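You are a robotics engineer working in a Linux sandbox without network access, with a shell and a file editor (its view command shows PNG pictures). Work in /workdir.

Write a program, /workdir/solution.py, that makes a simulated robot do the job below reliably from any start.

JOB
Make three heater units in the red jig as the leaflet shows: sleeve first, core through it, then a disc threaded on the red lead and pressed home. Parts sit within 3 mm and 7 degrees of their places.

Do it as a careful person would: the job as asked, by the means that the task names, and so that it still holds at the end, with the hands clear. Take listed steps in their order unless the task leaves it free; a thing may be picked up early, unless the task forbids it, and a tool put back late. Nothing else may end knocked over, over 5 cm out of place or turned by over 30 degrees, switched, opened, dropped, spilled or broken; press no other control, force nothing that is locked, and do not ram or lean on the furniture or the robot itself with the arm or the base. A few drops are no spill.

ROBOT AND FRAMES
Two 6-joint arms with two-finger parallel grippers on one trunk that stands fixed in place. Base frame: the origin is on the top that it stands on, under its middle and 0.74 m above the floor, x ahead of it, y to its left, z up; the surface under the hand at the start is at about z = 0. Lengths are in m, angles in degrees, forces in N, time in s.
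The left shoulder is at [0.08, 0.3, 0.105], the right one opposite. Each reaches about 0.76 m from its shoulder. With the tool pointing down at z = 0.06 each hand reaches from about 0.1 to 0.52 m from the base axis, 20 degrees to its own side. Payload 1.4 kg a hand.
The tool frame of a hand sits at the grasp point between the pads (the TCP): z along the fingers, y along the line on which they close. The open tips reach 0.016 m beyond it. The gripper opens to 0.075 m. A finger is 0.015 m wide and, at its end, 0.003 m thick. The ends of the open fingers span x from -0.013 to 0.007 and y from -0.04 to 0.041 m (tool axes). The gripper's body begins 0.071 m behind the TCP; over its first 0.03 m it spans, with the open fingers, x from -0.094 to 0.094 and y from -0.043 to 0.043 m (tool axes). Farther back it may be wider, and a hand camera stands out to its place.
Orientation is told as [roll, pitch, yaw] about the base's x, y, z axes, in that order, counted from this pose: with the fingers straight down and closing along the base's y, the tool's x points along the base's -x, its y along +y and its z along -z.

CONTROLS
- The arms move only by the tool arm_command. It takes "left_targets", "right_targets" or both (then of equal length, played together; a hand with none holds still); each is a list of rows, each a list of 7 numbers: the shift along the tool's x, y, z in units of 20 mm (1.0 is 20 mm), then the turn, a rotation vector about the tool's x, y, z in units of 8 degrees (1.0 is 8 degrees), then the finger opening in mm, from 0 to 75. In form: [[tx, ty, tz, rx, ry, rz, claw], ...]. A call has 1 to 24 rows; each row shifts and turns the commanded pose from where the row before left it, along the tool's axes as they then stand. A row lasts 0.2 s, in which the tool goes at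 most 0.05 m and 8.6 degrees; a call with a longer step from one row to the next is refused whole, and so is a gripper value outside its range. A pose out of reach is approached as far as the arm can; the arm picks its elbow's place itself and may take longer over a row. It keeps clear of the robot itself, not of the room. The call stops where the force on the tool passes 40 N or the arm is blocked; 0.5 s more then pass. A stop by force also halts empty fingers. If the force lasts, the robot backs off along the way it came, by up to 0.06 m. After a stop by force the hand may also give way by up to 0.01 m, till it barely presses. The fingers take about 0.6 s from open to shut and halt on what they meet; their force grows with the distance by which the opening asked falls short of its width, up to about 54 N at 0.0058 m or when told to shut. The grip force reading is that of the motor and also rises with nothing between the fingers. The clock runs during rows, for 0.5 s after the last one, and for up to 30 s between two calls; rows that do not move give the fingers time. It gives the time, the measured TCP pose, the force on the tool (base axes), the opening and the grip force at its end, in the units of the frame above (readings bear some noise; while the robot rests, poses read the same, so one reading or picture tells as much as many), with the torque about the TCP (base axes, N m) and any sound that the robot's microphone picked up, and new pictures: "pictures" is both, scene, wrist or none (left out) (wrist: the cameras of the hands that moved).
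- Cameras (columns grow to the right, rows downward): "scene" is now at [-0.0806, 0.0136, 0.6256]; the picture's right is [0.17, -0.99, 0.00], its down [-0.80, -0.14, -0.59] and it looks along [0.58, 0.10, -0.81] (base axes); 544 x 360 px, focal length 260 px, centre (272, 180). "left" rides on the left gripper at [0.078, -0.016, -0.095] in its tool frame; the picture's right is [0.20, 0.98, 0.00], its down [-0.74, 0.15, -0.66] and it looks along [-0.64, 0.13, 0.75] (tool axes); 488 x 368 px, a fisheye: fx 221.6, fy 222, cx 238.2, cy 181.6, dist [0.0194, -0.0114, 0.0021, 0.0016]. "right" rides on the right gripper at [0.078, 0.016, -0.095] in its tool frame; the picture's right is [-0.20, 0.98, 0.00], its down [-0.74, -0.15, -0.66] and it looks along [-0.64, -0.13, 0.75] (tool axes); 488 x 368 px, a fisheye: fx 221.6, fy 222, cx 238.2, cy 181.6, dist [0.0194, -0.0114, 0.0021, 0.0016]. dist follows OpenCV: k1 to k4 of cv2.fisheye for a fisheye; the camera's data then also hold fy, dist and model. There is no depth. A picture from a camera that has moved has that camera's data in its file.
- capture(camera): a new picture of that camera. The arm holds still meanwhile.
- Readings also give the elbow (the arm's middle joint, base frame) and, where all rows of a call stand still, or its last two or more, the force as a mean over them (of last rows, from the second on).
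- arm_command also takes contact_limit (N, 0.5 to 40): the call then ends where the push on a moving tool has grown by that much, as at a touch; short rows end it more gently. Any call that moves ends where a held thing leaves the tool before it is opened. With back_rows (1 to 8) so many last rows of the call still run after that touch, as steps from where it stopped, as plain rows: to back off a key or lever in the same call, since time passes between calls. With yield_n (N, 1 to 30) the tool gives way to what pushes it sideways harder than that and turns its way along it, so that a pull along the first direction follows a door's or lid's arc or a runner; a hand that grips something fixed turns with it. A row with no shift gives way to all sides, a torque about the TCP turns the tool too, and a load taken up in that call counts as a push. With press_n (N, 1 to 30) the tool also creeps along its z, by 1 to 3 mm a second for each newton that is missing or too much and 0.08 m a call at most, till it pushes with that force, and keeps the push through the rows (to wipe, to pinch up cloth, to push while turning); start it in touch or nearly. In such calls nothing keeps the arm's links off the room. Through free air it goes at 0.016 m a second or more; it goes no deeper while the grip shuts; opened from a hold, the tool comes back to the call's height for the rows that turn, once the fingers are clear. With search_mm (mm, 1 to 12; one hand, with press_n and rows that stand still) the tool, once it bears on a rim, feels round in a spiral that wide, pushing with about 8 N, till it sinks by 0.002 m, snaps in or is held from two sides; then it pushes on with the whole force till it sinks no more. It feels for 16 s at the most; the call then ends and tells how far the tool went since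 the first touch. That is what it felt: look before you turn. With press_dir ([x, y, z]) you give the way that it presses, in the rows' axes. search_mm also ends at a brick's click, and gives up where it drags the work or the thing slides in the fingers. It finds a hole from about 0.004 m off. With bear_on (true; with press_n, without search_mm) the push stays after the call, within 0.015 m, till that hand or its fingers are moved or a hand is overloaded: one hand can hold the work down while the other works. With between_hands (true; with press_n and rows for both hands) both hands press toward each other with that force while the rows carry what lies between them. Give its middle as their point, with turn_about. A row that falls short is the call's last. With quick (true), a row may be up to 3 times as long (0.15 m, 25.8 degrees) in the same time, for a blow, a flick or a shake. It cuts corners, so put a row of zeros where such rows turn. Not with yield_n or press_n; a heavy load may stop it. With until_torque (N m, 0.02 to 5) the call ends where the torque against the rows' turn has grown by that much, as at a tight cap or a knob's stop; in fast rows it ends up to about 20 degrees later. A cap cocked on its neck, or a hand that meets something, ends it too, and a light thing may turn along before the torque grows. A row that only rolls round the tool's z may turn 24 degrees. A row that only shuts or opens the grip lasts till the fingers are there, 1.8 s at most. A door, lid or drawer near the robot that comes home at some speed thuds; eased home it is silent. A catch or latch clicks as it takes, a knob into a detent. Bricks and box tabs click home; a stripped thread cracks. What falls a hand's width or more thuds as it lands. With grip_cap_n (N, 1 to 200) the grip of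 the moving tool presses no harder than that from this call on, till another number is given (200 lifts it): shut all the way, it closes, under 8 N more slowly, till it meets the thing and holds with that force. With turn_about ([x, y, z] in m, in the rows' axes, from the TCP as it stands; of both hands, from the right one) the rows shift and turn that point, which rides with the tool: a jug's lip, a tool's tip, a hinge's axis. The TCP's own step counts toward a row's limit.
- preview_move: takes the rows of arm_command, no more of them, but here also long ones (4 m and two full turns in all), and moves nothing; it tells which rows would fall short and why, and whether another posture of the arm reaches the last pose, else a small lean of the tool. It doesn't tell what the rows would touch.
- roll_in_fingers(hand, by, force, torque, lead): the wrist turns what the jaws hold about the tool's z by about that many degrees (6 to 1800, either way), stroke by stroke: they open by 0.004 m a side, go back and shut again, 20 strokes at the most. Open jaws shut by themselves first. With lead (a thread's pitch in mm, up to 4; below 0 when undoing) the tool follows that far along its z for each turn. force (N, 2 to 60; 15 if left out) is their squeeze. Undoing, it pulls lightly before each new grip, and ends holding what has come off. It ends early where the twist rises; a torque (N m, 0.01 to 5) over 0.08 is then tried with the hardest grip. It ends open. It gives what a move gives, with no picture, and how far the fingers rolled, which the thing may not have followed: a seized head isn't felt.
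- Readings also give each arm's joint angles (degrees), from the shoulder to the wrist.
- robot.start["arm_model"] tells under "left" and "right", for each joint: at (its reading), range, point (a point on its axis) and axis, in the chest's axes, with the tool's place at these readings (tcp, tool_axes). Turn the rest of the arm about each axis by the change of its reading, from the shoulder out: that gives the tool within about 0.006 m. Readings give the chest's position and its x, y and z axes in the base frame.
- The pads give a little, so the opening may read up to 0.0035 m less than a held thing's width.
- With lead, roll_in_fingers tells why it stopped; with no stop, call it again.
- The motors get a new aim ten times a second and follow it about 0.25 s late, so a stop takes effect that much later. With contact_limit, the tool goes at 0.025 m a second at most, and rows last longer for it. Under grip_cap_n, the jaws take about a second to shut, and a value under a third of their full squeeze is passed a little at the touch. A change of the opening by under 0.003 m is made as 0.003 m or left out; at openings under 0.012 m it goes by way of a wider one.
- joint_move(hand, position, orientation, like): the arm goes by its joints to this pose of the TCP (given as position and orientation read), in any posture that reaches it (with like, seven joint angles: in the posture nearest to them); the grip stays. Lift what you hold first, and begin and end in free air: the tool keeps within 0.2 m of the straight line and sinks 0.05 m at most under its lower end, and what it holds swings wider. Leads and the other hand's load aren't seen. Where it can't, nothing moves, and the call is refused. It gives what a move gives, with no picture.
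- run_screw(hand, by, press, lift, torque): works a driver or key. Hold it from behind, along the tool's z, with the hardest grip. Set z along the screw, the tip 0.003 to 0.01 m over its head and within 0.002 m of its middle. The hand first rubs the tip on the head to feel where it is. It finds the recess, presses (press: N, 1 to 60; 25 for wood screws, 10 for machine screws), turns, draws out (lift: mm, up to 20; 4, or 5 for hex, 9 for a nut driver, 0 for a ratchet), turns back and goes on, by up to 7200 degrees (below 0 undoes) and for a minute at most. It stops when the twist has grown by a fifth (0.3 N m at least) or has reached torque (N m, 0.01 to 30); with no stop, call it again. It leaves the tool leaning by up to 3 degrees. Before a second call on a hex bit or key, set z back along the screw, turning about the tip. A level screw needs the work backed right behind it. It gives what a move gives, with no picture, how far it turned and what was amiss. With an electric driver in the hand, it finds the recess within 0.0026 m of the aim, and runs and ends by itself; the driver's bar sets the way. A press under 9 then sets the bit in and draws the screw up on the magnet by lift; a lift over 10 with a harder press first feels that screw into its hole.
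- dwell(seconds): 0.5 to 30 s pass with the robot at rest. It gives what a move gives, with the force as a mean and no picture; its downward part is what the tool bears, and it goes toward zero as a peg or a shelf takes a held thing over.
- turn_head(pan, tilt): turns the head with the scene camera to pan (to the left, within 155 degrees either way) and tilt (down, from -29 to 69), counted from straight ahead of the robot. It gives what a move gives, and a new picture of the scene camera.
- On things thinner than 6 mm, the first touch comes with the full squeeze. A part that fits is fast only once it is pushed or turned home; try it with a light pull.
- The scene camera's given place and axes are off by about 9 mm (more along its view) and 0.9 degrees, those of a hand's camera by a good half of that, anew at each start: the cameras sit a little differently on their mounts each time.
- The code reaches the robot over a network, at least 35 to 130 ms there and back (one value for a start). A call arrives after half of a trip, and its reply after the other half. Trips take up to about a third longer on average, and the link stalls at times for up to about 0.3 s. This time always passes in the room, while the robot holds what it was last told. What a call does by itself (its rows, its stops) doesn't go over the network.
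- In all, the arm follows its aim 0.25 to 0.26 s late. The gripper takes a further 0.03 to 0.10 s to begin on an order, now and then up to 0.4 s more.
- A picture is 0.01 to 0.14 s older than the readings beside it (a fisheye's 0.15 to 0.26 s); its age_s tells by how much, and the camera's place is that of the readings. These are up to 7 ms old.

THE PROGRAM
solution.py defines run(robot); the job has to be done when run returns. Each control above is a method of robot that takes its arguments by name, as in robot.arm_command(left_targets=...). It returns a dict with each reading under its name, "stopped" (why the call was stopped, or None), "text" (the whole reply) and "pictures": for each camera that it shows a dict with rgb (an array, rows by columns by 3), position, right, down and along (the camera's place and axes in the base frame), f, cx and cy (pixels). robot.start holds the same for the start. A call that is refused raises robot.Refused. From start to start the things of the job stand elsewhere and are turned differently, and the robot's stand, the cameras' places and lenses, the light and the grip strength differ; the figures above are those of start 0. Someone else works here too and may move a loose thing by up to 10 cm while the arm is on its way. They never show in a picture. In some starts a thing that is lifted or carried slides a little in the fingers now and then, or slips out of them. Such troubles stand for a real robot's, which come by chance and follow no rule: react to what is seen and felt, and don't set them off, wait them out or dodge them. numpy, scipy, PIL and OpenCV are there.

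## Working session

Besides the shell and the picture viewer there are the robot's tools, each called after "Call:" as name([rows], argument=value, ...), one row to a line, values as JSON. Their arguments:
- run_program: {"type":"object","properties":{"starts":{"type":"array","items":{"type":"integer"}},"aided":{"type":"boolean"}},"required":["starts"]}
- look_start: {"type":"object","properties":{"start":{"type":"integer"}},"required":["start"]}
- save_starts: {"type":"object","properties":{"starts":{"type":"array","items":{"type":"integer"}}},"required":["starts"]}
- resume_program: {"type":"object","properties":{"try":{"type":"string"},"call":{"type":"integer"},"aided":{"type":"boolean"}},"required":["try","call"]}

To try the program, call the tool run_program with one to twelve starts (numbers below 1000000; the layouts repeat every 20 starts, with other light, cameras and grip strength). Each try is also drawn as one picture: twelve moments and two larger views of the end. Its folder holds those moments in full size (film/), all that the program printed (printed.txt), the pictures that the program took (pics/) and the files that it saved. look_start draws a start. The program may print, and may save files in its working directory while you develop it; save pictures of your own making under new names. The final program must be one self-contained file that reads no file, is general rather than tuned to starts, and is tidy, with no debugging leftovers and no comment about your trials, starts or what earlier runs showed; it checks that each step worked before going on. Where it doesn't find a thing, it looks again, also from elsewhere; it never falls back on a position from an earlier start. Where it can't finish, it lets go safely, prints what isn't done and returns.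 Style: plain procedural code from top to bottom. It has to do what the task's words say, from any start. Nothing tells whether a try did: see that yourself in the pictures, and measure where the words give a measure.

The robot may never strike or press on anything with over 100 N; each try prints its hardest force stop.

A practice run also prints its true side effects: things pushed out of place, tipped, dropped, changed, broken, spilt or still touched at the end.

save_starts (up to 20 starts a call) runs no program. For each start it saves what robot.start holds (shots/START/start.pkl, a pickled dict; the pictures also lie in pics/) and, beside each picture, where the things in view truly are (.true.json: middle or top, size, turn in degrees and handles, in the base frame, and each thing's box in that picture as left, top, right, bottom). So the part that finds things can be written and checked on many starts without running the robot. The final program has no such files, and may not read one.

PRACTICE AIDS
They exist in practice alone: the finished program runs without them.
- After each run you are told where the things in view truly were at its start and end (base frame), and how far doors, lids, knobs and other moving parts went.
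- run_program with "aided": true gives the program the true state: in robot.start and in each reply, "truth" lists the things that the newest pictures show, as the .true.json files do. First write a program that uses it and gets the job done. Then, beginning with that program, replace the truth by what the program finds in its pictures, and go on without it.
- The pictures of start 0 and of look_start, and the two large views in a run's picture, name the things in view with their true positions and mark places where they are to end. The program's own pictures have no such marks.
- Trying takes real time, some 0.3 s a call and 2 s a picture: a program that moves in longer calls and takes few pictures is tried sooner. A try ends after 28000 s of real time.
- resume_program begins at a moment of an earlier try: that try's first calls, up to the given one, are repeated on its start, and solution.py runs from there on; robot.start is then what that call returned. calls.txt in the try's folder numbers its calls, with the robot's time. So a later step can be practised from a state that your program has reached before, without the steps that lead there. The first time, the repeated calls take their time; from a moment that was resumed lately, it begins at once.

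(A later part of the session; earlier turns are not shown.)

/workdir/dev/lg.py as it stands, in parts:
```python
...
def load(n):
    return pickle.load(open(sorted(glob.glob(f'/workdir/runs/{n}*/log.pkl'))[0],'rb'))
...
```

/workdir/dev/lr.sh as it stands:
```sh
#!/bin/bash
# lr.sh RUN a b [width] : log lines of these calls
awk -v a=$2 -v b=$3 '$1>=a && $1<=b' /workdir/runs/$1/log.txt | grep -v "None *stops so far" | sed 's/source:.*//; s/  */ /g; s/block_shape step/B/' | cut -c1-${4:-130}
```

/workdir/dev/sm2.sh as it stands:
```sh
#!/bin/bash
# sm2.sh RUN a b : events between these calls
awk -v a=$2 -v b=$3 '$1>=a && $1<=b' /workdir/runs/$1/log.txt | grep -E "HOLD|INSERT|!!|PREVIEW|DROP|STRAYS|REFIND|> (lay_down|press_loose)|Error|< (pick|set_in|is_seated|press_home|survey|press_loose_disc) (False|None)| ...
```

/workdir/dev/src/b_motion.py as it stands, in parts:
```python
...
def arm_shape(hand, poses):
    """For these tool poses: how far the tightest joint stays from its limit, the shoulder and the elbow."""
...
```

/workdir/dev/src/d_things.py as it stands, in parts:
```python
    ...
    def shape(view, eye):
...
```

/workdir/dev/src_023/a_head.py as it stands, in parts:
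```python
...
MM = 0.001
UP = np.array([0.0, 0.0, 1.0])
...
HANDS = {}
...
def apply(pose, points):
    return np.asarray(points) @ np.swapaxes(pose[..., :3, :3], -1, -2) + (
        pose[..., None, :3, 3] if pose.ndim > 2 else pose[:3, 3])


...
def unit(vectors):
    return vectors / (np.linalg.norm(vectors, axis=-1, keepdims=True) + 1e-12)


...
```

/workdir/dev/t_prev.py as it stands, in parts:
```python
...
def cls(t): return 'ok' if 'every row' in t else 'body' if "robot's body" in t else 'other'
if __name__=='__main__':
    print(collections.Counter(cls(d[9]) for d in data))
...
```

View /workdir/v/a.png

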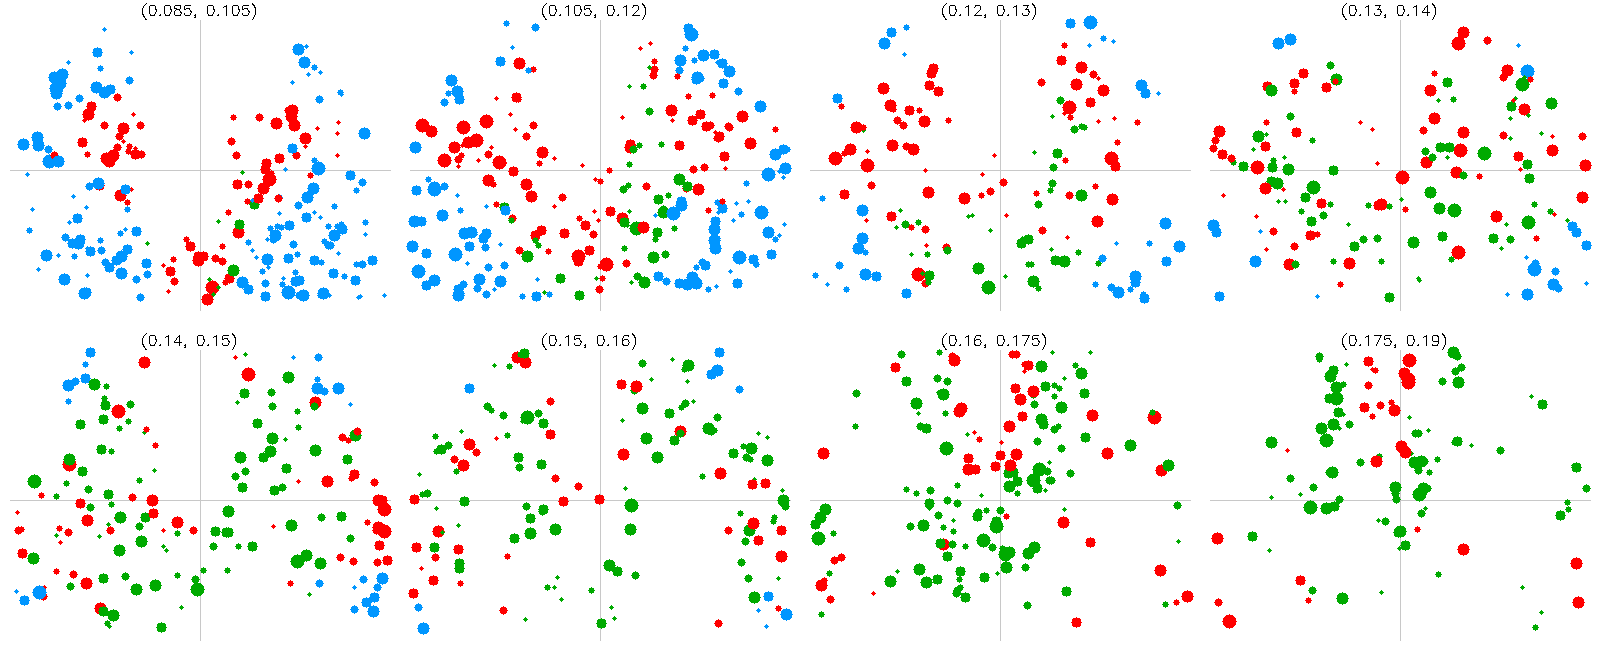

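```bash
cd /workdir/dev; cat > t_prev3.py <<'EOF'
from t_prev import *
rows=[]
for d in data:
    hand,b,r,z,ry,lean,pose,room,gap,t,poses=d;s=1 if hand=='left' else -1
    if cls(t)=='other': continue
    first=int(re.search(r'row (\d+):',t).group(1)) if cls(t)=='body' else 0
    rows.append((b*s,r,z,ry*s,lean,gap,first))
R=np.array(rows);ok=R[:,6]==0
print('first rows',collections.Counter(R[:,6]))
for lo in range(-115,125,20):
    m=(R[:,0]>=lo)&(R[:,0]<lo+20)
    print(lo,[ '%d/%d'%((ok&m&(R[:,5]>a)&(R[:,5]<=c)).sum(),(m&(R[:,5]>a)&(R[:,5]<=c)).sum()) for a,c in((-1,0),(0,.01),(.01,.02),(.02,.03),(.03,.04),(.04,1))])
np.set_printoptions(suppress=True,precision=0,linewidth=200)
m=~ok&(R[:,5]>0.03);X=R[m]*[1,1e3,1e3,1,1,1e3,1];print(X[np.argsort(X[:,0])][:70])
EOF
python t_prev3.py; python - <<'EOF'
import pickle
s=pickle.load(open('/workdir/shots/0/start.pkl','rb'));print(s['arm_model']['left'])
EOF
```

```text
first rows Counter({np.float64(0.0): 553, np.float64(16.0): 224, np.float64(15.0): 167, np.float64(14.0): 57, np.float64(13.0): 25, np.float64(11.0): 3})
-115 ['2/28', '7/17', '5/16', '7/16', '5/20', '14/23']
-95 ['1/19', '12/17', '9/17', '8/16', '5/11', '5/12']
-75 ['2/24', '4/17', '4/12', '7/13', '11/22', '9/10']
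-55 ['1/14', '8/12', '9/13', '14/15', '10/14', '13/15']
-35 ['0/14', '5/11', '5/12', '13/18', '12/14', '18/18']
-15 ['3/17', '3/5', '7/14', '11/12', '14/15', '12/12']
5 ['2/15', '6/11', '8/12', '14/16', '15/15', '20/20']
25 ['2/12', '3/7', '7/16', '15/19', '17/18', '18/19']
45 ['2/11', '3/11', '4/5', '11/17', '12/12', '14/16']
65 ['0/12', '2/11', '6/10', '3/8', '9/13', '11/17']
85 ['1/17', '3/7', '3/6', '6/12', '6/12', '11/14']
105 ['2/13', '4/10', '6/11', '9/14', '10/16', '13/19']
[[-114.  127.   45.   44.    2.   30.   16.]
 [-114.  127.   51.   64.   -4.   30.   16.]
 [-114.  188.   68.  -75.   13.   36.   11.]
 [-114.  141.   33.   95.   17.   32.   15.]
 [-112.  152.   18.  -91.    9.   43.   16.]
 [-112.  152.   41.   79.  -33.   47.   16.]
 [-109.  143.   45. -105.    1.   30.   16.]
 [-109.  188.   27.  -66.  -22.   41.   11.]
 [-108.  183.   53.  -61.  -27.   39.   11.]
 [-107.  146.   50.  112.   -6.   31.   16.]
 [-104.  158.   35.  -82.   13.   50.   16.]
 [-104.  146.   24.  103.    7.   34.   15.]
 [-104.  138.   56.  -55.  -18.   40.   16.]
 [-104.  149.   66. -122.   -3.   31.   16.]
 [-102.  141.   67.   44.   12.   39.   16.]
 [-101.  145.   41.  -88.   -9.   41.   15.]
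 [-101.  161.   15.  107.  -19.   47.   15.]
 [-101.  161.   37. -113.  -27.   43.   16.]
 [-100.  149.   55.  101.    6.   38.   16.]
 [ -99.  150.   44.  118.  -17.   30.   16.]
 [ -98.  142.   38.  -84.  -20.   42.   15.]
 [ -98.  171.    7.  103.   22.   34.   16.]
 [ -98.  138.   28.  -69.   10.   32.   15.]
 [ -97.  186.   14. -122.  -10.   50.   16.]
 [ -94.  163.   37. -106.  -15.   50.   16.]
 [ -94.  154.   15.   80.    7.   48.   15.]
 [ -93.  164.   15. -119.  -23.   34.   15.]
 [ -93.  169.   13.   72.   12.   47.   16.]
 [ -91.  130.   35.   46.   -7.   40.   15.]
 [ -90.  152.   24.  106.  -11.   39.   15.]
 [ -84.  147.   17.   85.    5.   40.   15.]
 [ -83.  143.   64.   66.    5.   42.   16.]
 [ -81.  141.   45.  -55.   -5.   31.   16.]
 [ -80.  146.   69. -103.  -24.   35.   16.]
 [ -80.  126.   68.   45.  -18.   44.   16.]
 [ -78.  151.   58.  -69.   17.   44.   16.]
 [ -76.  153.   57.  -93.  -23.   37.   16.]
 [ -75.  139.   30.  -90.    6.   31.   15.]
 [ -73.  162.   54. -117.  -22.   42.   16.]
 [ -72.  151.   58. -119.  -18.   31.   16.]
 [ -72.  148.   52.   99.   16.   38.   16.]
 [ -71.  148.   34.  102.  -17.   38.   15.]
 [ -70.  145.   57.  -96.  -19.   39.   16.]
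 [ -68.  144.   42.  -60.   -8.   38.   16.]
 [ -67.  187.    6. -113.  -33.   34.   15.]
 [ -66.  147.   48.  -94.   -8.   39.   16.]
 [ -66.  152.   20.  110.    4.   39.   16.]
 [ -64.  122.   55.  -59.  -15.   31.   16.]
 [ -58.  135.   36.  -85.  -17.   35.   16.]
 [ -54.  148.   13.  119.   -0.   31.   15.]
 [ -53.  160.   19. -117.   12.   48.   15.]
 [ -49.  156.   29. -111.  -22.   40.   16.]
 [ -48.  177.   41. -121.  -28.   48.   16.]
 [ -45.  142.    9.   77.   26.   32.   16.]
 [ -42.  145.    6.  -87.    9.   37.   16.]
 [ -28.  148.   35. -104.  -26.   37.   16.]
 [ -19.  151.   26.  121.   -8.   31.   15.]
 [   1.  147.   36.  116.    5.   32.   16.]
 [  32.  182.   16.  119.  -28.   47.   16.]
 [  35.  157.   20. -124.    0.   39.   16.]
 [  47.  177.   18.  118.  -17.   49.   16.]
 [  59.  163.   52.  118.  -28.   42.   16.]
 [  66.  135.   47.   91.  -18.   31.   16.]
 [  67.  150.   23. -118.  -15.   30.   15.]
 [  71.  153.   48.  119.  -29.   32.   16.]
 [  72.  136.   47.   53.   -2.   41.   16.]
 [  72.  137.   39.   69.    9.   32.   15.]
 [  74.  155.   34.  -97.   11.   45.   16.]
 [  75.  157.   23.  101.    4.   46.   16.]
 [  81.  157.   19.  102.   -6.   45.   16.]]
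{'at': [0.27, 24.97, 0.0, 72.58, 82.67, 89.81, 0.34], 'range': [[-148.0, 173.0], [-88.0, 118.0], [0.0, 0.0], [2.0, 175.0], [-88.0, 88.0], [2.0, 178.0], [-118.0, 118.0]], 'point': [[0.06, 0.3, -0.0409], [0.08, 0.2999, 0.0], [0.08, 0.2999, 0.0], [0.1914, 0.2994, 0.2394], [0.4422, 0.2982, 0.2667], [0.4814, 0.2981, 0.1925], [0.4418, 0.2981, 0.1574]], 'axis': [[0.0, 0.0, -1.0], [0.0046, 1.0, 0.0], [0.0, 0.0, 0.0], [0.0046, 1.0, 0.0], [0.0046, 1.0, 0.0], [1.0, -0.0046, -0.0037], [0.0038, 0.0033, 1.0]], 'slides': [False, False, False, False, False, False, False], 'tcp': [0.3973, 0.2976, 0.0265], 'tool_axes': [[-1.0, -0.0013, 0.0038], [-0.0013, 1.0, -0.0033], [-0.0038, -0.0033, -1.0]]}
```

```bash
cd /workdir/dev; cat > t_prev4.py <<'EOF'
from t_prev import *
from scipy.optimize import minimize
P=[];Y=[];S=[]
for d in data:
    hand,b,r,z,ry,lean,pose,room,gap,t,poses=d;s=1 if hand=='left' else -1
    if cls(t)=='other': continue
    first=int(re.search(r'row (\d+):',t).group(1)) if cls(t)=='body' else 17
    if first<13: continue
    M=np.diag([1,s,1,1.])
    if first>13: P.append(M@poses[first-2]@M);Y.append(1)
    if first<17: P.append(M@poses[first-1]@M);Y.append(0)
P=np.array(P);Y=np.array(Y);base=HANDS['left']['base']
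_,shoulder,elbow=arm_shape('left',P)
def seg(c,a,b):
    o,l=c-a[...,None,:],(b-a)[...,None,:];sh=np.clip((o*l).sum(-1)/(l**2).sum(-1),0,1);return np.linalg.norm(o-sh[...,None]*l,axis=-1)
def model(p,n,parts=False):
    p=p*MM;B=p[:4*n].reshape(n,4).copy();q=p[4*n:];B[1:,1]=0
    c=apply(P,B[:,:3])
    g=[seg(c,shoulder*[1,1,0],shoulder*[1,1,0]+q[1]*UP)-q[0],seg(c,shoulder,elbow)-q[2],
       seg(c,base+[q[3],-q[4],q[5]],base+[q[3],q[7],q[5]])-q[6], seg(c,0*UP,0.6*UP)-0.035]
    g=np.array(g)-B[:,3]
    return g if parts else -0.001*np.log(np.exp(-np.clip(g,-.05,.2)/0.001).sum(axis=(0,2)))
if __name__=='__main__':
  for init in ([[78,-16,-95,23],[20,0,-125,36],[-19,0,-54,49],[-44.5,0,-166,60]],[[78,-16,-95,23],[20,0,-125,36],[-19,0,-54,49],[-44.5,0,-166,60],[0,0,-5,25]],[[78,-16,-95,23],[20,0,-125,36],[-19,0,-54,49],[-44.5,0,-166,60],[0,0,-5,25],[-70,0,-70,30]]):
    n=len(init);p0=np.r_[np.ravel(init),55,105,45,0,50,20,45,50]
    f=lambda p:np.logaddexp(0,-(2*Y-1)*model(p,n)/0.002).sum()+((p-p0)**2).sum()/900
    r=minimize(f,p0,method='L-BFGS-B',options=dict(maxiter=300,eps=1e-3));g=model(r.x,n)
    print(n,'loss %.0f'%r.fun,'err',((g>0)!=Y).sum(),'of',len(Y),'worst',g[Y==0].max().round(4),g[Y==1].min().round(4));print(r.x[:4*n].reshape(n,4).round(),r.x[4*n:].round())
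    G=model(r.x,n,True)[:,Y==0];print(collections.Counter(np.unravel_index(G[:,k].argmin(),G[:,k].shape).__repr__().replace('np.int64','') for k in range(G.shape[1])))
EOF
time python t_prev4.py
```

```text
4 loss 621 err 223 of 1474 worst 0.0217 -0.0185
[[  78.  -18. -131.   23.]
 [  12.   -0. -126.   22.]
 [ -28.   -0.  -35.   60.]
 [ -30.   -0. -172.   64.]] [53. 75. 45.  0. 72. 26. 47. 66.]
Counter({'((2), (2))': 218, '((1), (0))': 95, '((1), (2))': 78, '((0), (2))': 66, '((3), (3))': 12, '((2), (0))': 2, '((0), (0))': 1, '((1), (3))': 1})
5 loss 621 err 224 of 1474 worst 0.0217 -0.0185
[[  78.  -18. -131.   23.]
 [  12.   -0. -126.   22.]
 [ -28.   -0.  -35.   60.]
 [ -30.   -0. -172.   64.]
 [  -4.   -0.   -9.   20.]] [53. 75. 45.  0. 72. 26. 47. 66.]
Counter({'((2), (2))': 218, '((1), (0))': 95, '((1), (2))': 78, '((0), (2))': 66, '((3), (3))': 12, '((2), (0))': 2, '((0), (0))': 1, '((1), (3))': 1})
6 loss 621 err 224 of 1474 worst 0.0217 -0.0185
[[  78.  -18. -131.   23.]
 [  12.   -0. -126.   22.]
 [ -28.   -0.  -35.   60.]
 [ -30.   -0. -172.   64.]
 [  -4.   -0.   -9.   20.]
 [ -64.   -0.  -70.   24.]] [53. 75. 45.  0. 72. 26. 47. 66.]
Counter({'((2), (2))': 218, '((1), (0))': 95, '((1), (2))': 78, '((0), (2))': 66, '((3), (3))': 12, '((2), (0))': 2, '((0), (0))': 1, '((1), (3))': 1})
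real	0m35.214s
user	1m6.906s
sys	0m0.076s
```

```bash
cd /workdir/dev; cat > t_prev5.py <<'EOF'
from t_prev4 import *
out=unit((shoulder-base)*[1,1,0])
def model2(p,n,parts=False):
    p=p*MM;B=p[:4*n].reshape(n,4).copy();q=p[4*n:];B[1:,1]=0
    c=apply(P,B[:,:3])
    o=np.abs(c-base-[q[3],0,0])-[q[7],q[4],q[5]]
    box=np.linalg.norm(np.maximum(o,0),axis=-1)-q[6]
    col=base+q[8]*out
    g=[seg(c,col+q[9]*UP,col+q[1]*UP)-q[0],seg(c,shoulder,elbow)-q[2],box,seg(c,0*UP,0.6*UP)-0.035]
    g=np.array(g)-B[:,3]
    return g if parts else -0.001*np.log(np.exp(-np.clip(g,-.05,.2)/0.001).sum(axis=(0,2)))
rng=np.random.default_rng(int(sys.argv[1]))
init=np.array([[78,-16,-105,23],[20,0,-125,30],[-28,0,-45,50],[-35,0,-166,60],[0,0,-5,25],[-60,0,-60,35],[30,0,-70,35]])+rng.normal(0,8,(7,4))
n=len(init);p0=np.r_[np.ravel(init),np.array([50,90,45,0,70,20,35,10,15,40])+rng.normal(0,8,10)]
f=lambda p:np.logaddexp(0,-(2*Y-1)*model2(p,n)/0.002).sum()+((p-p0)**2).sum()/3000
r=minimize(f,p0,method='L-BFGS-B',options=dict(maxiter=300,eps=1e-3));g=model2(r.x,n)
print(n,'loss %.0f'%r.fun,'err',((g>0)!=Y).sum(),'of',len(Y),'worst',g[Y==0].max().round(4),g[Y==1].min().round(4));print(r.x[:4*n].reshape(n,4).round().tolist(),r.x[4*n:].round())
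G=model2(r.x,n,True)[:,Y==0];print(collections.Counter(tuple(map(int,np.unravel_index(G[:,k].argmin(),G[:,k].shape))) for k in range(G.shape[1])))
EOF
nproc; for s in 1 2 3 4; do OMP_NUM_THREADS=1 python t_prev5.py $s > /tmp/o$s.txt & done; wait; cat /tmp/o[1-4].txt
```

```text
2
7 loss 627 err 224 of 1474 worst 0.0224 -0.0208
[[79.0, -18.0, -133.0, 22.0], [18.0, 4.0, -132.0, 18.0], [-28.0, 2.0, -35.0, 59.0], [-30.0, -1.0, -174.0, 64.0], [-2.0, -2.0, -14.0, 19.0], [-51.0, -2.0, -50.0, 35.0], [2.0, -15.0, -72.0, 24.0]] [62. 73. 46.  1. 79. 33. 35.  7. 12. 27.]
Counter({(2, 2): 216, (1, 0): 90, (1, 2): 78, (0, 2): 66, (3, 3): 14, (0, 0): 6, (2, 0): 2, (1, 3): 1})
7 loss 666 err 230 of 1474 worst 0.0212 -0.0207
[[77.0, -18.0, -137.0, 22.0], [23.0, 9.0, -132.0, 13.0], [-29.0, -4.0, -43.0, 60.0], [-31.0, -6.0, -170.0, 64.0], [-0.0, -5.0, -9.0, 11.0], [-51.0, 2.0, -57.0, 36.0], [14.0, 6.0, -53.0, 14.0]] [36. 78. 48.  1. 78. 41. 34.  8. 14. 47.]
Counter({(2, 2): 220, (1, 2): 136, (1, 0): 99, (3, 3): 14, (2, 0): 2, (1, 3): 2})
7 loss 666 err 230 of 1474 worst 0.0212 -0.0207
[[77.0, -18.0, -137.0, 22.0], [12.0, -2.0, -143.0, 21.0], [-29.0, 27.0, -43.0, 61.0], [-31.0, -5.0, -170.0, 64.0], [-4.0, -2.0, -7.0, 12.0], [-58.0, 12.0, -56.0, 29.0], [13.0, 4.0, -53.0, 16.0]] [48. 98. 48.  1. 78. 41. 34.  8. -8. 48.]
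Counter({(2, 2): 220, (1, 2): 136, (1, 0): 99, (3, 3): 14, (2, 0): 2, (1, 3): 2})
7 loss 627 err 223 of 1474 worst 0.0223 -0.0208
[[78.0, -18.0, -133.0, 22.0], [3.0, -0.0, -131.0, 26.0], [-28.0, 2.0, -35.0, 60.0], [-30.0, 4.0, -175.0, 64.0], [-15.0, 9.0, -8.0, 18.0], [-59.0, -5.0, -57.0, 28.0], [26.0, -15.0, -74.0, 5.0]] [62. 73. 46.  1. 79. 33. 34.  7. 12. 33.]
Counter({(2, 2): 216, (1, 0): 92, (1, 2): 78, (0, 2): 66, (3, 3): 14, (0, 0): 4, (2, 0): 2, (1, 3): 1})
```

```bash
cd /workdir/dev; N=70 W=150 ./sm2.sh 023_start415 0 900; echo; N=50 W=130 ./sm2.sh 023_start143 0 900
```

```text
31 < grip {cost:7.4 hand:right pick:[-221.7 40] hole:0 set:[-247.5 40]}
67 HOLD sleeve d [0. 0. 0.] [0. 0. 0.] mouth [-55. 0. 0.] true [182. 269.] z60 tilt 6
86 INSERT sleeve above seat 8.6 set [-247.5 40] miss [0.2 4.33] F [0.1 -2.3 8.3] true [183. 271.] z31 tilt 3
106 HOLD sleeve d [-7.7 0.2 3.19] [-0. 10.5 0. ] mouth [-55. 0. 0.] true [172. 266.] z31 tilt 3
134 INSERT sleeve above seat 7.8 set [-247.5 40] miss [-0.6 2.05] F [0.5 -2.9 9.3] true [178. 283.] z25 tilt 11
154 HOLD sleeve d [0.8 -0.1 -0.81] [0. -0. -0.] mouth [-55. -0. 0.] true [167. 281.] z31 tilt 11
180 INSERT sleeve offset [0.3 -0.9 0. ] above seat 7.2 set [-247.5 40] miss [-0.1 0.93] F [0.4 -4.2 8.6] true [178. 283.] z25 tilt 9
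198 HOLD sleeve d [-0.2 -0.0 -0.1 ] [-0. -0. 0.] mouth [-55. 0. -0.] true [166. 280.] z31 tilt 8
224 INSERT sleeve offset [-0.3 0.9 0. ] above seat 12.2 set [-247.5 40] miss [-0.6 2.73] F [0.6 -4.3 9.4] true [177. 287.] z31 tilt 10
241 HOLD sleeve d [-0.1 -0.0 -0.03] [0. 0. 0.] mouth [-55. 0. 0.] true [166. 282.] z31 tilt 9
267 INSERT sleeve offset [-0.9 -0.3 0. ] above seat 6.3 set [-247.5 40] miss [-0.2 0.17] F [0.3 -3.2 8.1] true [178. 283.] z24 tilt 8
285 HOLD sleeve d [-0.3 0.0 0.01] [-0. 0. 0.] mouth [-55. 0. 0.] true [166. 282.] z31 tilt 8
308 INSERT sleeve offset [0.9 0.3 0. ] above seat 14.4 set [-247.5 40] miss [0.8 1.45] F [0. -1.6 4.8] true [179. 286.] z31 tilt 7
325 HOLD sleeve d [0.5 -0.1 -0.01] [0. -0. 0.] mouth [-55. 0. -0.] true [166. 282.] z31 tilt 8
355 INSERT sleeve offset [0.7 -1.8 0. ] above seat 5.5 set [-247.5 40] miss [0.0 0.85] F [0.3 -3.8 9. ] true [178. 284.] z24 tilt 7
359 < grip {cost:4.6 hand:right pick:[-221.7 30] hole:1 set:[-269.2 30]}
387 HOLD sleeve d [-1.5 0.0 1.05] [0. 0. 0.] mouth [0. 0. 0.] true [166. 230.] z32 tilt 0
407 INSERT sleeve above seat -1.5 set [-269.2 30] miss [0.0 -0.08] F [-0.7 -0.6 8.6] true [177. 230.] z16 tilt 1
413 < grip {cost:1.8 hand:left pick:[-31.7 15] hole:2 set:[-8.3 15]}
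440 HOLD sleeve d [-2.0 0.0 2.89] [0. 0. -0.] mouth [55. 0. 0.] true [177. 189.] z32 tilt 1
465 INSERT sleeve above seat -0.9 set [-8.3 15] miss [0.4 -0.62] F [-0.8 0.5 9.8] true [177. 175.] z16 tilt 2
471 < grip {cost:10.0 hand:right pick:[0.5 40] hole:0 set:[-257.7 40]}
508 HOLD core d [-1.4 0.1 1.04] [-0. 0. -0.] mouth [-54.6 0.3 13.94] true [165. 282.] z31 tilt 1
551 INSERT core above seat -1.1 set [-257.7 40] miss [0.1 -0.28] F [0.2 0.1 5. ] true [177. 285.] z4 tilt 1
555 < grip {cost:4.8 hand:right pick:[12.3 35] hole:1 set:[-268.9 35]}
585 HOLD core d [-4.5 0.0 1.63] [0. 0. -0.] mouth [-0.0 -0.1 14. ] true [189. 230.] z32 tilt 0
618 INSERT core above seat -1.5 set [-268.9 35] miss [-0.0 -0.3 ] F [-0.7 -3.3 11. ] true [177. 231.] z4 tilt 1
624 < grip {cost:2.1 hand:left pick:[-9.1 25] hole:2 set:[1.3 25]}
651 HOLD core d [-2.9 -0.0 2.51] [-0. 0. -0.] mouth [55.5 -0.1 13.98] true [175. 189.] z32 tilt 0
679 INSERT core above seat 0.3 set [1.3 25] miss [0.6 0.4 ] F [-1.7 0.7 7.7] true [178. 176.] z4 tilt 1
686 < grip {cost:6.9 hand:left pick:[79.9 0] hole:0 set:[32.1 0]}
710 HOLD disc d [1.1 0.1 -0.28] [1.5 -1.9 -0. ] true [177. 286.] z110 tilt 2
735 INSERT disc above seat 3.1 set [32.1 0] miss [-1.4 -0.28] F [1. 1.9 8.9] true [177. 283.] z57 tilt 1
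736 !! arm_command None heard: snap
740 < grip {cost:1.9 hand:left pick:[60.0 20] hole:1 set:[12.6 20]}
774 HOLD disc d [0.7 0.2 -0.13] [0.2 -0.9 0. ] true [173. 228.] z117 tilt 1
807 !! arm_command None heard: snap
810 INSERT disc above seat -1.7 set [12.6 20] miss [0.6 1.91] F [-2.3 1.1 18.8] true [178. 230.] z56 tilt 1
814 < grip {cost:0.6 hand:left pick:[60.0 20] hole:2 set:[2.4 20]}
840 HOLD disc d [0.6 0. -0.05] [0.5 0.4 0. ] true [177. 176.] z116 tilt 1
866 !! arm_command None heard: snap
869 INSERT disc above seat -0.4 set [2.4 20] miss [0.1 0.64] F [-2. 1. 13.5] true [178. 175.] z57 tilt 0

27 < grip {cost:3.1 hand:left pick:[-10.4 10] hole:0 set:[21.2 10]}
57 HOLD sleeve d [-0.1 -0.1 0.04] [-0. -0. 0.] mouth [-55. 0. 0.] true [181. 221.] z32 tilt 1
87 INSERT sleeve above seat -0.5 set [21.2 10] miss [-0.0 -0.34] F [0. 0.5 12. ] true [177. 235.] z16 tilt 0
91 < grip {cost:3.0 hand:left pick:[-160.4 25] hole:2 set:[-19.2 25]}
122 HOLD sleeve d [-4.0 -0.0 2.34] [0. -0. 0.] mouth [55. 0. 0.] true [178. 140.] z32 tilt 1
144 INSERT sleeve above seat 15.4 set [-19.2 25] miss [-0.1 1.28] F [-1.3 -0.4 6.9] true [177. 127.] z31 tilt 1
157 HOLD sleeve d [-0.0 0.0 0.04] [-0. -0. 0.] mouth [55. 0. -0.] true [181. 139.] z32 tilt 0
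171 INSERT sleeve above seat 15.1 set [-19.2 25] miss [2.6 0.22] F [-1.4 0. 6.3] true [179. 126.] z32 tilt 1
185 HOLD sleeve d [0.1 0. -0.08] [-0. -0. 0.] mouth [55. 0. 0.] true [180. 139.] z32 tilt 0
210 INSERT sleeve offset [-0.9 0.3 0. ] above seat -0.7 set [-19.2 25] miss [0.3 -0.45] F [-0.6 0.9 7.9] true [177. 125.] z16 tilt
214 < grip {cost:1.9 hand:left pick:[-140.4 20] hole:1 set:[-9.4 20]}
241 HOLD sleeve d [-0.7 -0.0 -0.49] [0. -0. 0.] mouth [0. 0. 0.] true [178. 194.] z32 tilt 0
265 INSERT sleeve above seat -0.9 set [-9.4 20] miss [0.4 -0.1] F [-2.5 0.6 13.6] true [177. 180.] z16 tilt 0
269 < grip {cost:4.5 hand:left pick:[-14.9 15] hole:0 set:[20.7 15]}
296 HOLD core d [-2.0 -0.1 2.65] [0. 0. -0.] mouth [-54.7 0.4 14.03] true [177. 222.] z31 tilt 2
328 INSERT core above seat -0.1 set [20.7 15] miss [-0.6 -0.05] F [-0.4 0.6 8.2] true [176. 235.] z4 tilt 1
332 < grip {cost:1.6 hand:left pick:[-24.7 25] hole:1 set:[0.8 25]}
361 HOLD core d [-0.9 -0.0 0.6 ] [-0. -0. 0.] mouth [0.0 0.3 14.04] true [177. 195.] z31 tilt 2
401 INSERT core above seat 0.1 set [0.8 25] miss [-0.8 -0.37] F [-0.3 0. 8.9] true [176. 180.] z4 tilt 0
405 < grip {cost:1.6 hand:left pick:[-26.5 25] hole:2 set:[0.8 25]}
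430 HOLD core d [-3.9 -0.0 1.82] [0. 0. -0.] mouth [54.9 0.1 14.03] true [174. 137.] z31 tilt 1
474 INSERT core above seat -0.2 set [0.8 25] miss [0.1 -0.03] F [-1.9 -1. 11.8] true [178. 126.] z4 tilt 1
481 < grip {cost:3.2 hand:left pick:[-20 10] hole:0 set:[10.9 10]}
517 HOLD disc d [0.8 0.0 -0.28] [0.0 -2. -0. ] true [176. 237.] z112 tilt 1
545 !! arm_command None heard: snap
547 INSERT disc above seat 0.7 set [10.9 10] miss [0.6 -0.21] F [0.7 0.5 12.7] true [178. 235.] z56 tilt 1
551 < grip {cost:0.9 hand:left pick:[9.9 20] hole:2 set:[0.8 20]}
592 HOLD disc d [0.6 0.1 -0.11] [0.4 -0.9 -0. ] true [174. 125.] z113 tilt 1
624 !! arm_command None heard: snap
627 INSERT disc above seat -1.2 set [0.8 20] miss [1.7 0.06] F [-0.7 1.3 16.5] true [177. 124.] z57 tilt 0
631 < grip {cost:0.7 hand:left pick:[49.9 20] hole:1 set:[0.8 20]}
665 HOLD disc d [0.6 0.0 -0.11] [-0.1 -0.6 0. ] true [174. 183.] z123 tilt 1
691 !! arm_command None heard: snap
693 INSERT disc above seat -0.2 set [0.8 20] miss [-1.6 -0.08] F [-2.1 1.3 14.4] true [178. 179.] z57 tilt 0
```

```bash
cd /workdir/dev; ./lr.sh 023_start415 31 108 170 | grep -v "^[0-9]* [0-9.]* \. right 1 " | head -90
```

```text
 31 79.8 . left 13 lag [-0.45 0.18 0.2 ] [0.6 0.8 0.2] 0.0261 0.2
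 31 79.8 < choose_grip {cost:7.496 hand:right 
 31 79.8 > pick sleeve {cost:7.496 hand:right 
 32 85.4 . right 24 lag [112.22 -82.92 84.15] [0 -0.5 0.6] 0.0264 0
 33 89.0 . right 15 lag [-0.08 0.78 -0.25] [-0.3 0.3 0.2] 0.0264 0.1
 34 89.0 fit pic34 B [-16.22 -14.03 1.83] [ 1.04 0.62 -0.82] sh 0.85 seen 1.00 sw 0.14 sc 105
 34 89.0 fit pic34 B [-4.75 -1.36 1.3 ] [ 1.08 0.61 -3.53] sh 0.85 seen 1.00 sw 0.17 sc 108
 34 89.0 fit pic34 sleeve step [-0.49 -0.37 0.23] [ 0.64 -1.07 -0. ] sh 0.87 seen 1.00 sw 0.62 sc 24
 35 90.3 . right 1 lag [-1.02 -0.02 -0.56] [-0.6 -0.3 0.5] 0.0264 0.2
 36 91.8 . right 5 lag [-0.95 -0.86 -0.26] [0 -0.1 0] 0.0264 0.1
 37 92.6 . right 1 lag [-0.79 -1.88 -0.82] [0.9 -0.1 -0.3] 0.0264 0.2
 38 93.4 . right 1 lag [-1.12 -2.11 -1.46] [-0.1 -0.6 -0.7] 0.0264 0.1
 39 94.2 . right 1 lag [-0.53 -1.25 -1.12] [0.3 0.7 0.1] 0.0264 0
 40 94.9 . right 1 lag [-0.48 -0.78 -1.04] [0.3 0.9 0.9] 0.0264 0.1
 41 94.9 fit pic41 B [-1.04 -1.2 2.57] [ 0.24 -0. -0.04] sh 0.77 seen 1.00 sw 0.17 sc 90
 42 96.1 . right 2 lag [-1.13 -0.62 -0.57] [0.2 -0.2 0.1] 0.0264 0.1
 43 96.1 fit pic43 B [-0.85 -1.98 -0.19] [ 0.14 0.09 -0.08] sh 0.73 seen 0.98 sw 0.26 sc 81
 44 97.0 . right 1 lag [-0.76 -1.02 -0.55] [0.7 1.4 0.5] 0.0264 0
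 45 97.0 fit pic45 B [-0.26 -0.28 0.31] [ 0.11 0.05 -0.02] sh 0.73 seen 0.98 sw 0.35 sc 81
 46 98.8 . right 4 lag [-0.66 -0.72 -1.05] [0.1 0 -0.8] 0.005 60
 47 100.4 . right 5 lag [-1.3 -2.29 -1.51] [-0.2 -0.1 -0.2] 0.005 60
 47 100.4 < pick <18.6 0.0 33.2|y180.0 z-41.0,-0.0>
 47 100.4 > set_in sleeve {cost:7.496 hand:right 
 48 105.8 . right 24 lag [-1.86 0.03 -3.1 ] [-0.4 0.5 0.4] 0.005 60.3
 49 106.6 . right 1 lag [-1.56 -0.07 -3. ] [0.3 1.5 -0.1] 0.005 60.2
 50 106.6 fit pic50 B [-9.42 -2.58 19.04] [-0.4 1.41 -2.03] sh 0.96 seen 0.70 sw 0.31 sc 44
 50 106.6 fit pic50 B [-5.99 4.58 7.27] [-0.1 2.4 2.55] sh 0.58 seen 0.79 sw 0.31 sc 32
 51 108.2 . right 3 lag [-0.9 -0.47 -3.58] [1.2 1.3 0.2] 0.005 59.9
 52 108.2 fit pic52 B [-1.19 0.46 1.74] [ 0.13 0.06 -0.36] sh 1.00 seen 0.64 sw 0.30 sc 47
 52 108.2 fit pic52 B [-4.93 4.54 4.82] [0.55 1.51 1.83] sh 0.61 seen 0.72 sw 0.31 sc 35
 53 109.6 . right 2 lag [-1.58 -0.14 -0.52] [-0.1 -1.6 -0.5] 0.005 59.8
 54 110.4 . right 1 lag [-2.15 -1.09 -1.81] [0 1.5 0.9] 0.005 59.6
 55 111.2 . right 1 lag [-2.05 -0.79 -1.71] [-0.2 0.8 1] 0.005 60.1
 56 111.9 . right 1 lag [-1.75 -0.49 -0.71] [0.3 0.8 -0.5] 0.005 60.3
 57 112.7 . right 1 lag [-1.85 -1.39 -2.81] [0.2 -1.4 -1.4] 0.005 60.3
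 58 113.5 . right 1 lag [-1.25 -1.39 -2.31] [-0.7 -2.2 0] 0.005 60.5
 59 114.2 . right 1 lag [-1.13 -0.81 -1.21] [-0.4 1.1 -0.2] 0.005 59.7
 60 115.0 . right 1 lag [-1.63 -1.81 -2.11] [-0.5 0.7 0.5] 0.005 60
 61 115.8 . right 1 lag [-1.13 -1.31 -1.51] [0.3 0.8 0.2] 0.005 60.2
 62 116.5 . right 1 lag [-0.93 -1.31 -1.31] [-0.1 1.4 0] 0.005 59.6
 63 117.3 . right 1 lag [-1.63 -1.21 -1.71] [-0.7 -3.1 -0.8] 0.005 59.9
 64 118.1 . right 1 lag [-0.77 -0.93 -0.31] [0.7 0.7 1.2] 0.005 60.5
 65 118.8 . right 1 lag [-0.27 -0.73 0.39] [0.2 0.9 1.5] 0.005 60.4
 66 119.6 . right 1 lag [-0.87 0.27 1.39] [-0.3 -2.7 0.1] 0.005 60.3
 67 121.2 . right 5 lag [-1.55 0.35 -1.41] [-0.4 -0.7 -0.6] 0.005 60.1
 67 121.2 HOLD sleeve d [0. 0. 0.] [0. 0. 0.] mouth [-55. 0. 0.] true [182. 269.] z60 tilt 6
 68 122.2 . right 2 lag [-1.35 -0.08 -1.07] [-0.4 -2.2 0.1] 0.005 60
 69 123.0 . right 1 lag [-1.47 0. -0.33] [0.3 0.6 0.8] 0.005 60
 70 123.0 fit pic70 B [ 0.49 0.86 -2.05] [-0.06 -0.08 -0. ] sh 0.96 seen 0.68 sw 0.28 sc 46
 71 123.9 . right 1 lag [-0.77 -0.28 -1.37] [1 3 0.1] 0.005 59.6
 72 124.6 . right 1 lag [-1.01 0.13 -1.86] [0.4 -1.1 0.4] 0.005 59.9
 73 124.6 fit pic73 B [ 0.01 -0.17 0.16] [ 0.08 -0.04 0. ] sh 0.95 seen 0.70 sw 0.30 sc 48
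 74 125.6 . right 1 lag [-1.21 -0.47 -1.16] [-0.1 1.9 0.1] 0.005 59.9
 75 126.4 . right 1 lag [-0.41 -0.27 -0.76] [0 3 0.2] 0.005 59.6
 76 127.2 . right 1 lag [-0.71 -1.52 -2.96] [1 0.6 0.1] 0.005 59.6
 77 128.1 . right 1 lag [-0.51 -0.92 -1.26] [2.1 2.6 0.9] 0.005 59.9
 78 128.8 . right 1 lag [-0.32 -1.48 -1.96] [-0.3 1 -0.1] 0.005 59.9
 79 129.6 . right 1 lag [-0.82 -1.18 -0.76] [-0.8 0.7 0.6] 0.005 60.3
 80 130.4 . right 1 lag [-0.92 0.42 1.42] [0.7 1.7 3.3] 0.005 60
 81 131.2 . right 1 lag [-1.62 0.52 3.21] [-1 -1.5 3.1] 0.005 59.7
 82 132.1 . right 1 lag [-1.72 1.32 4.89] [0 -1 6] 0.005 59.9
 83 132.9 . right 1 lag [-1.82 1.72 6.88] [-0.3 -2 7.6] 0.005 59.9
 84 133.7 . right 1 lag [-2.22 1.62 8.87] [0.5 -2.3 9.3] 0.005 60.3
 85 134.8 . right 3 lag [-2.22 1.62 8.87] [0.1 -2.3 8.3] 0.005 60.2
 86 134.8 fit pic86 B [ 1.16 -1.53 -1.72] [-0.18 -0.34 -0.1 ] sh 0.94 seen 0.70 sw 0.28 sc 46
 86 134.8 INSERT sleeve offset [0. 0. 0.] above seat 8.6 set [-247.5 40] miss [0.28 4.33] F [ 0.1 -2.3 8.3] true [183. 271.] z31 tilt 3
 87 137.6 . right 10 lag [-0.79 -0.43 -1.24] [-0.6 -2.3 -1] 0.005 60
 88 137.6 fit pic88 B [-2.01 0.34 2.7 ] [-0.45 0.64 0.3 ] sh 0.99 seen 0.61 sw 0.30 sc 44
 88 137.6 fit pic88 B [-3.31 1.85 3.5 ] [-0.06 1.5 2.63] sh 0.61 seen 0.77 sw 0.31 sc 33
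 89 139.2 . right 3 lag [-0.2 -0.69 -2.58] [0.6 1.7 -0.1] 0.005 60.1
 90 139.2 fit pic90 B [-0.54 1.18 0.13] [ 0.46 -0.17 -0.29] sh 0.97 seen 0.64 sw 0.30 sc 45
 90 139.2 fit pic90 B [-3.48 1.92 4.25] [0.53 1.19 1.84] sh 0.60 seen 0.72 sw 0.30 sc 34
 91 140.6 . right 2 lag [-0.17 -0.16 -0.06] [-0.1 0.6 0.6] 0.005 59.7
 92 141.4 . right 1 lag [-1.63 -1.09 -2.38] [0.4 2.3 0.5] 0.005 60.4
 93 142.2 . right 1 lag [-0.84 -0.67 -1.48] [-0.6 -0.7 -1.1] 0.005 59.8
 94 142.9 . right 1 lag [-0.84 -0.67 -0.88] [0.2 0.4 0.6] 0.005 60.5
 95 143.7 . right 1 lag [-1.34 0.43 -0.48] [-0.1 0.3 0.4] 0.005 60
 96 144.5 . right 1 lag [-1.44 -1.17 -2.48] [0.6 0.7 0.3] 0.005 60.2
 97 145.3 . right 1 lag [-1.04 -0.87 -2.78] [-0.1 -0.1 0.9] 0.005 60
 98 146.1 . right 1 lag [-0.74 -0.77 -2.18] [1 0 -0.1] 0.005 60.3
 99 146.8 . right 1 lag [-1.44 -0.57 -1.98] [0.7 3.8 -0.4] 0.005 60.5
104 151.2 . right 3 lag [-1.23 1.27 1.52] [1.2 -0.4 4.3] 0.005 59.8
105 151.2 fit pic105 B [-6.72 -4.24 -3.08] [ 0.39 -1.02 1.28] sh 0.93 seen 0.77 sw -0.07 sc 68
105 151.2 fit pic105 end_shape step [-0. -0.69 -0.09] [ 0.28 -0. -0. ] sh 0.98 seen 1.00 sw 0.38 sc 23
106 153.0 . right 5 lag [-1.8 -0.36 -3.04] [0.4 -0.6 -0.2] 0.005 60.3
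106 153.0 HOLD sleeve d [-7.76 0.27 3.19] [-0. 10.5 0. ] mouth [-55. 0. 0.] true [172. 266.] z31 tilt 3
107 154.3 . right 4 lag [-0.55 -1.23 -2.11] [1.3 2.7 -0.9] 0.005 60.5
```

```bash
cd /workdir/dev; cat src/d_things.py; python show.py 023_start415 3 1.0 0 50 52 73 86 90 105
```

```text
# ---------------------------------------------------------------- the cameras' mounts

def fingers_outline(view, eye):
    parts = []
    for side in (-1, 1):
        tip, taper, kink, knuckle, heel, root = finger_corners(side, view["opening"])[:6]
        edges = [(taper, kink, 8), (kink, knuckle, 14)]
        if side * (heel[1] - eye[1]) > 4 * MM:
            edges.append((root, heel, 14))
        for a, b, count in edges:
            a, b = a + 0.12 * (b - a), b + 0.12 * (a - b)
            parts.append(line(*((b, a) if side < 0 else (a, b))[::-1], count, -BRIGHTER))
        ahead = unit(tip - (kink + 0.7 * heel + 0.3 * root) / 2)
        across = unit(np.cross(ahead, tip - eye))
        parts.append(line(tip - 1e-5 * across, tip + 1e-5 * across, 3, -BRIGHTER))
    return np.vstack(parts)


def find_mount(hand):
    """Finds where the hand's camera really sits, from the outline of its fingers against the wall."""
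    side = np.sign(HANDS[hand]["base"][1])
    for yaw, lean in ((10, 58), (35, 66), (-10, 70)):
        travel(hand, frame(hand_axes(side * yaw, lean), HANDS[hand]["base"] + [0.23, side * 0.15, 0.19]))
        views = []
        for opening in (0.075, 0.026):
            opening = set_fingers(hand, opening)
            views.append(dict(take_picture(hand), eye=HANDS[hand]["mount"], opening=opening))
        fingers, report = fit(views, fingers_outline, np.eye(4), spread(5, 0.3), blurs=(6, 4, 2, 1.5))
        if report["share"] > 0.75:
            HANDS[hand]["mount"] = inverse(fingers) @ HANDS[hand]["mount"]
            return True
    return False


# ---------------------------------------------------------------- jig, holders and tray

def colour_maps(view):
    """How much each pixel looks like the jig, a holder, the tray, the table or a white part (0 to 1)."""
    if "maps" not in view:
        r, g, b = cv2.GaussianBlur(view["image"], (0, 0), 0.8).transpose(2, 0, 1)
        total = r + g + b + 30
        red = np.clip(10 * (r - np.maximum(g, b)) / total - 0.3, 0, 1)
        blue = np.clip(12 * (b - g) / total - 0.7, 0, 1)
        greenish = (g - r) / total
        mat = (greenish > 0.04) & (blue == 0) & (view["clear"] > 0)
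        usual, level = (np.median(greenish[mat]), np.median(g[mat])) if mat.any() else (0.1, 80.0)
        table = np.clip(2.5 * greenish / usual - 0.6, 0, 1) * (1 - blue)
        plain = (1 - table) * (1 - red) * (1 - blue)
        bright = np.clip(2 * np.minimum(r, g) / level - 2.4, 0, 1)
        view["maps"] = {"jig": red, "tray": blue, "table": table, "white": bright * (1 - red),
                        "sleeve holder": plain * (1 - bright), "core holder": plain * (1 - bright)}
    return view["maps"]


def plan_view(view, values, height, centre, span, cell):
    """A map of the picture's values on a level plane: the map and its cells' places."""
    steps = np.arange(-span, span + cell / 2, cell)
    places = np.stack(np.meshgrid(centre[0] + steps, centre[1] + steps, [height], indexing="ij"), -1)[:, :, 0]
    pixels = pixels_of(view, np.eye(4), places.reshape(-1, 3)).reshape(len(steps), -1, 2)
    return sample((values * view["clear"]).astype(np.float32), pixels), places


def spot_block(view, name, centre, span, avoid=()):
    """The level rectangle near centre that looks most like the block: its pose and a score up to 1."""
    length, width, _, top = BLOCKS[name]
    maps, cell, rim = colour_maps(view), 0.004, 0.018
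    span += 0.14
    own, places = plan_view(view, maps[name], top - 2 * MM, centre, span, cell)
    table, _ = plan_view(view, maps["table"], top - 2 * MM, centre, span, cell)
    white, _ = plan_view(view, maps["white"], top - 2 * MM, centre, span, cell)
    allowed = np.abs(places[..., :2] - centre[:2]).max(-1) < span - 0.14
    for other in avoid:
        allowed &= np.linalg.norm(places[..., :2] - other[:2], axis=-1) > 0.055
    size = int((np.hypot(length, width) / 2 + rim) / cell) + 1
    grid = np.moveaxis(np.mgrid[-size:size + 1, -size:size + 1, 0:1][..., 0], 0, -1) * cell
    best = None, -np.inf
    for yaw in range(-180, 0, 3):
        beyond = (np.abs(grid @ about_z(yaw))[..., :2] - [length / 2, width / 2]).max(-1)
        inner = np.clip(0.5 - beyond / cell, 0, 1).astype(np.float32)
        ring = (1 - inner) * (beyond < rim)
        scores = (cv2.filter2D(own - table - 0.3 * white, -1, inner / inner.sum())
                  + cv2.filter2D(table - own, -1, ring / ring.sum())) / 2
        at = np.unravel_index(np.argmax(np.where(allowed, scores, -np.inf)), scores.shape)
        if scores[at] > best[1]:
            best = frame(about_z(yaw), np.r_[places[at][:2], top]), scores[at]
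    return best


def block_shape(name):
    length, width, side, _ = BLOCKS[name]
    fold, bevel = (REDDER, 0.5 * MM) if name == "jig" else (BRIGHTER, 0.0)
    corners = CORNERS * [length / 2, width / 2, 0] - bevel * UP

    def shape(view, eye):
        parts = []
        for a, b in zip(corners, np.roll(corners, -1, axis=0)):
            along = unit(b - a)
            a, b = a + 3 * MM * along, b - 3 * MM * along
            count = int(np.linalg.norm(b - a) / (3.5 * MM))
            facing = unit(eye - (a + b) / 2) @ np.cross(along, UP)
            if facing < 0.06 or facing > 0.15:
                parts.append(line(a, b, count, fold if facing > 0.06 else REDDER))
            if facing > 0.25:
                parts.append(line(a - side * UP, b - side * UP, count // 2, REDDER))
        return np.vstack(parts)
    return shape


def sight_block(hand, view, name, close=False):
    """Updates the block's place from this picture, and the hand's tilt, as the block stands level."""
    shape, guess, faint = block_shape(name), PLACES[name], 3.0 if name == "jig" else 1.5
    if close:
        pose, report = fit([view], shape, guess, spread(2.0, (0.5, 0.5, 1.0)), faint, (2, 1.5))
    else:
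        starts = [guess, spot_block(view, name, guess[:3, 3], 0.03)[0]]
        pose, report = max((fit([view], shape, start, spread((8, 8, 7), (2, 2, 3)), faint, (6, 4, 2, 1.5))
                            for start in starts), key=lambda found: found[1]["score"])
    if report["share"] < 0.35 or report["seen"] < 0.3:
        return False
    if pose[:3, 0] @ guess[:3, 0] < 0:
        pose = pose @ frame(about_z(180))
    level, tcp = turn_onto(pose[:3, 2], UP), view["tool"][:3, 3]
    swing = arm_turn(hand, tcp)
    HANDS[hand]["tilt"] = swing.T @ level @ swing @ HANDS[hand]["tilt"]
    level = frame(level, tcp - level @ tcp)
    view["tool"], view["eye"], PLACES[name] = level @ view["tool"], level @ view["eye"], level @ pose
    view["over"] = name
    return True
```

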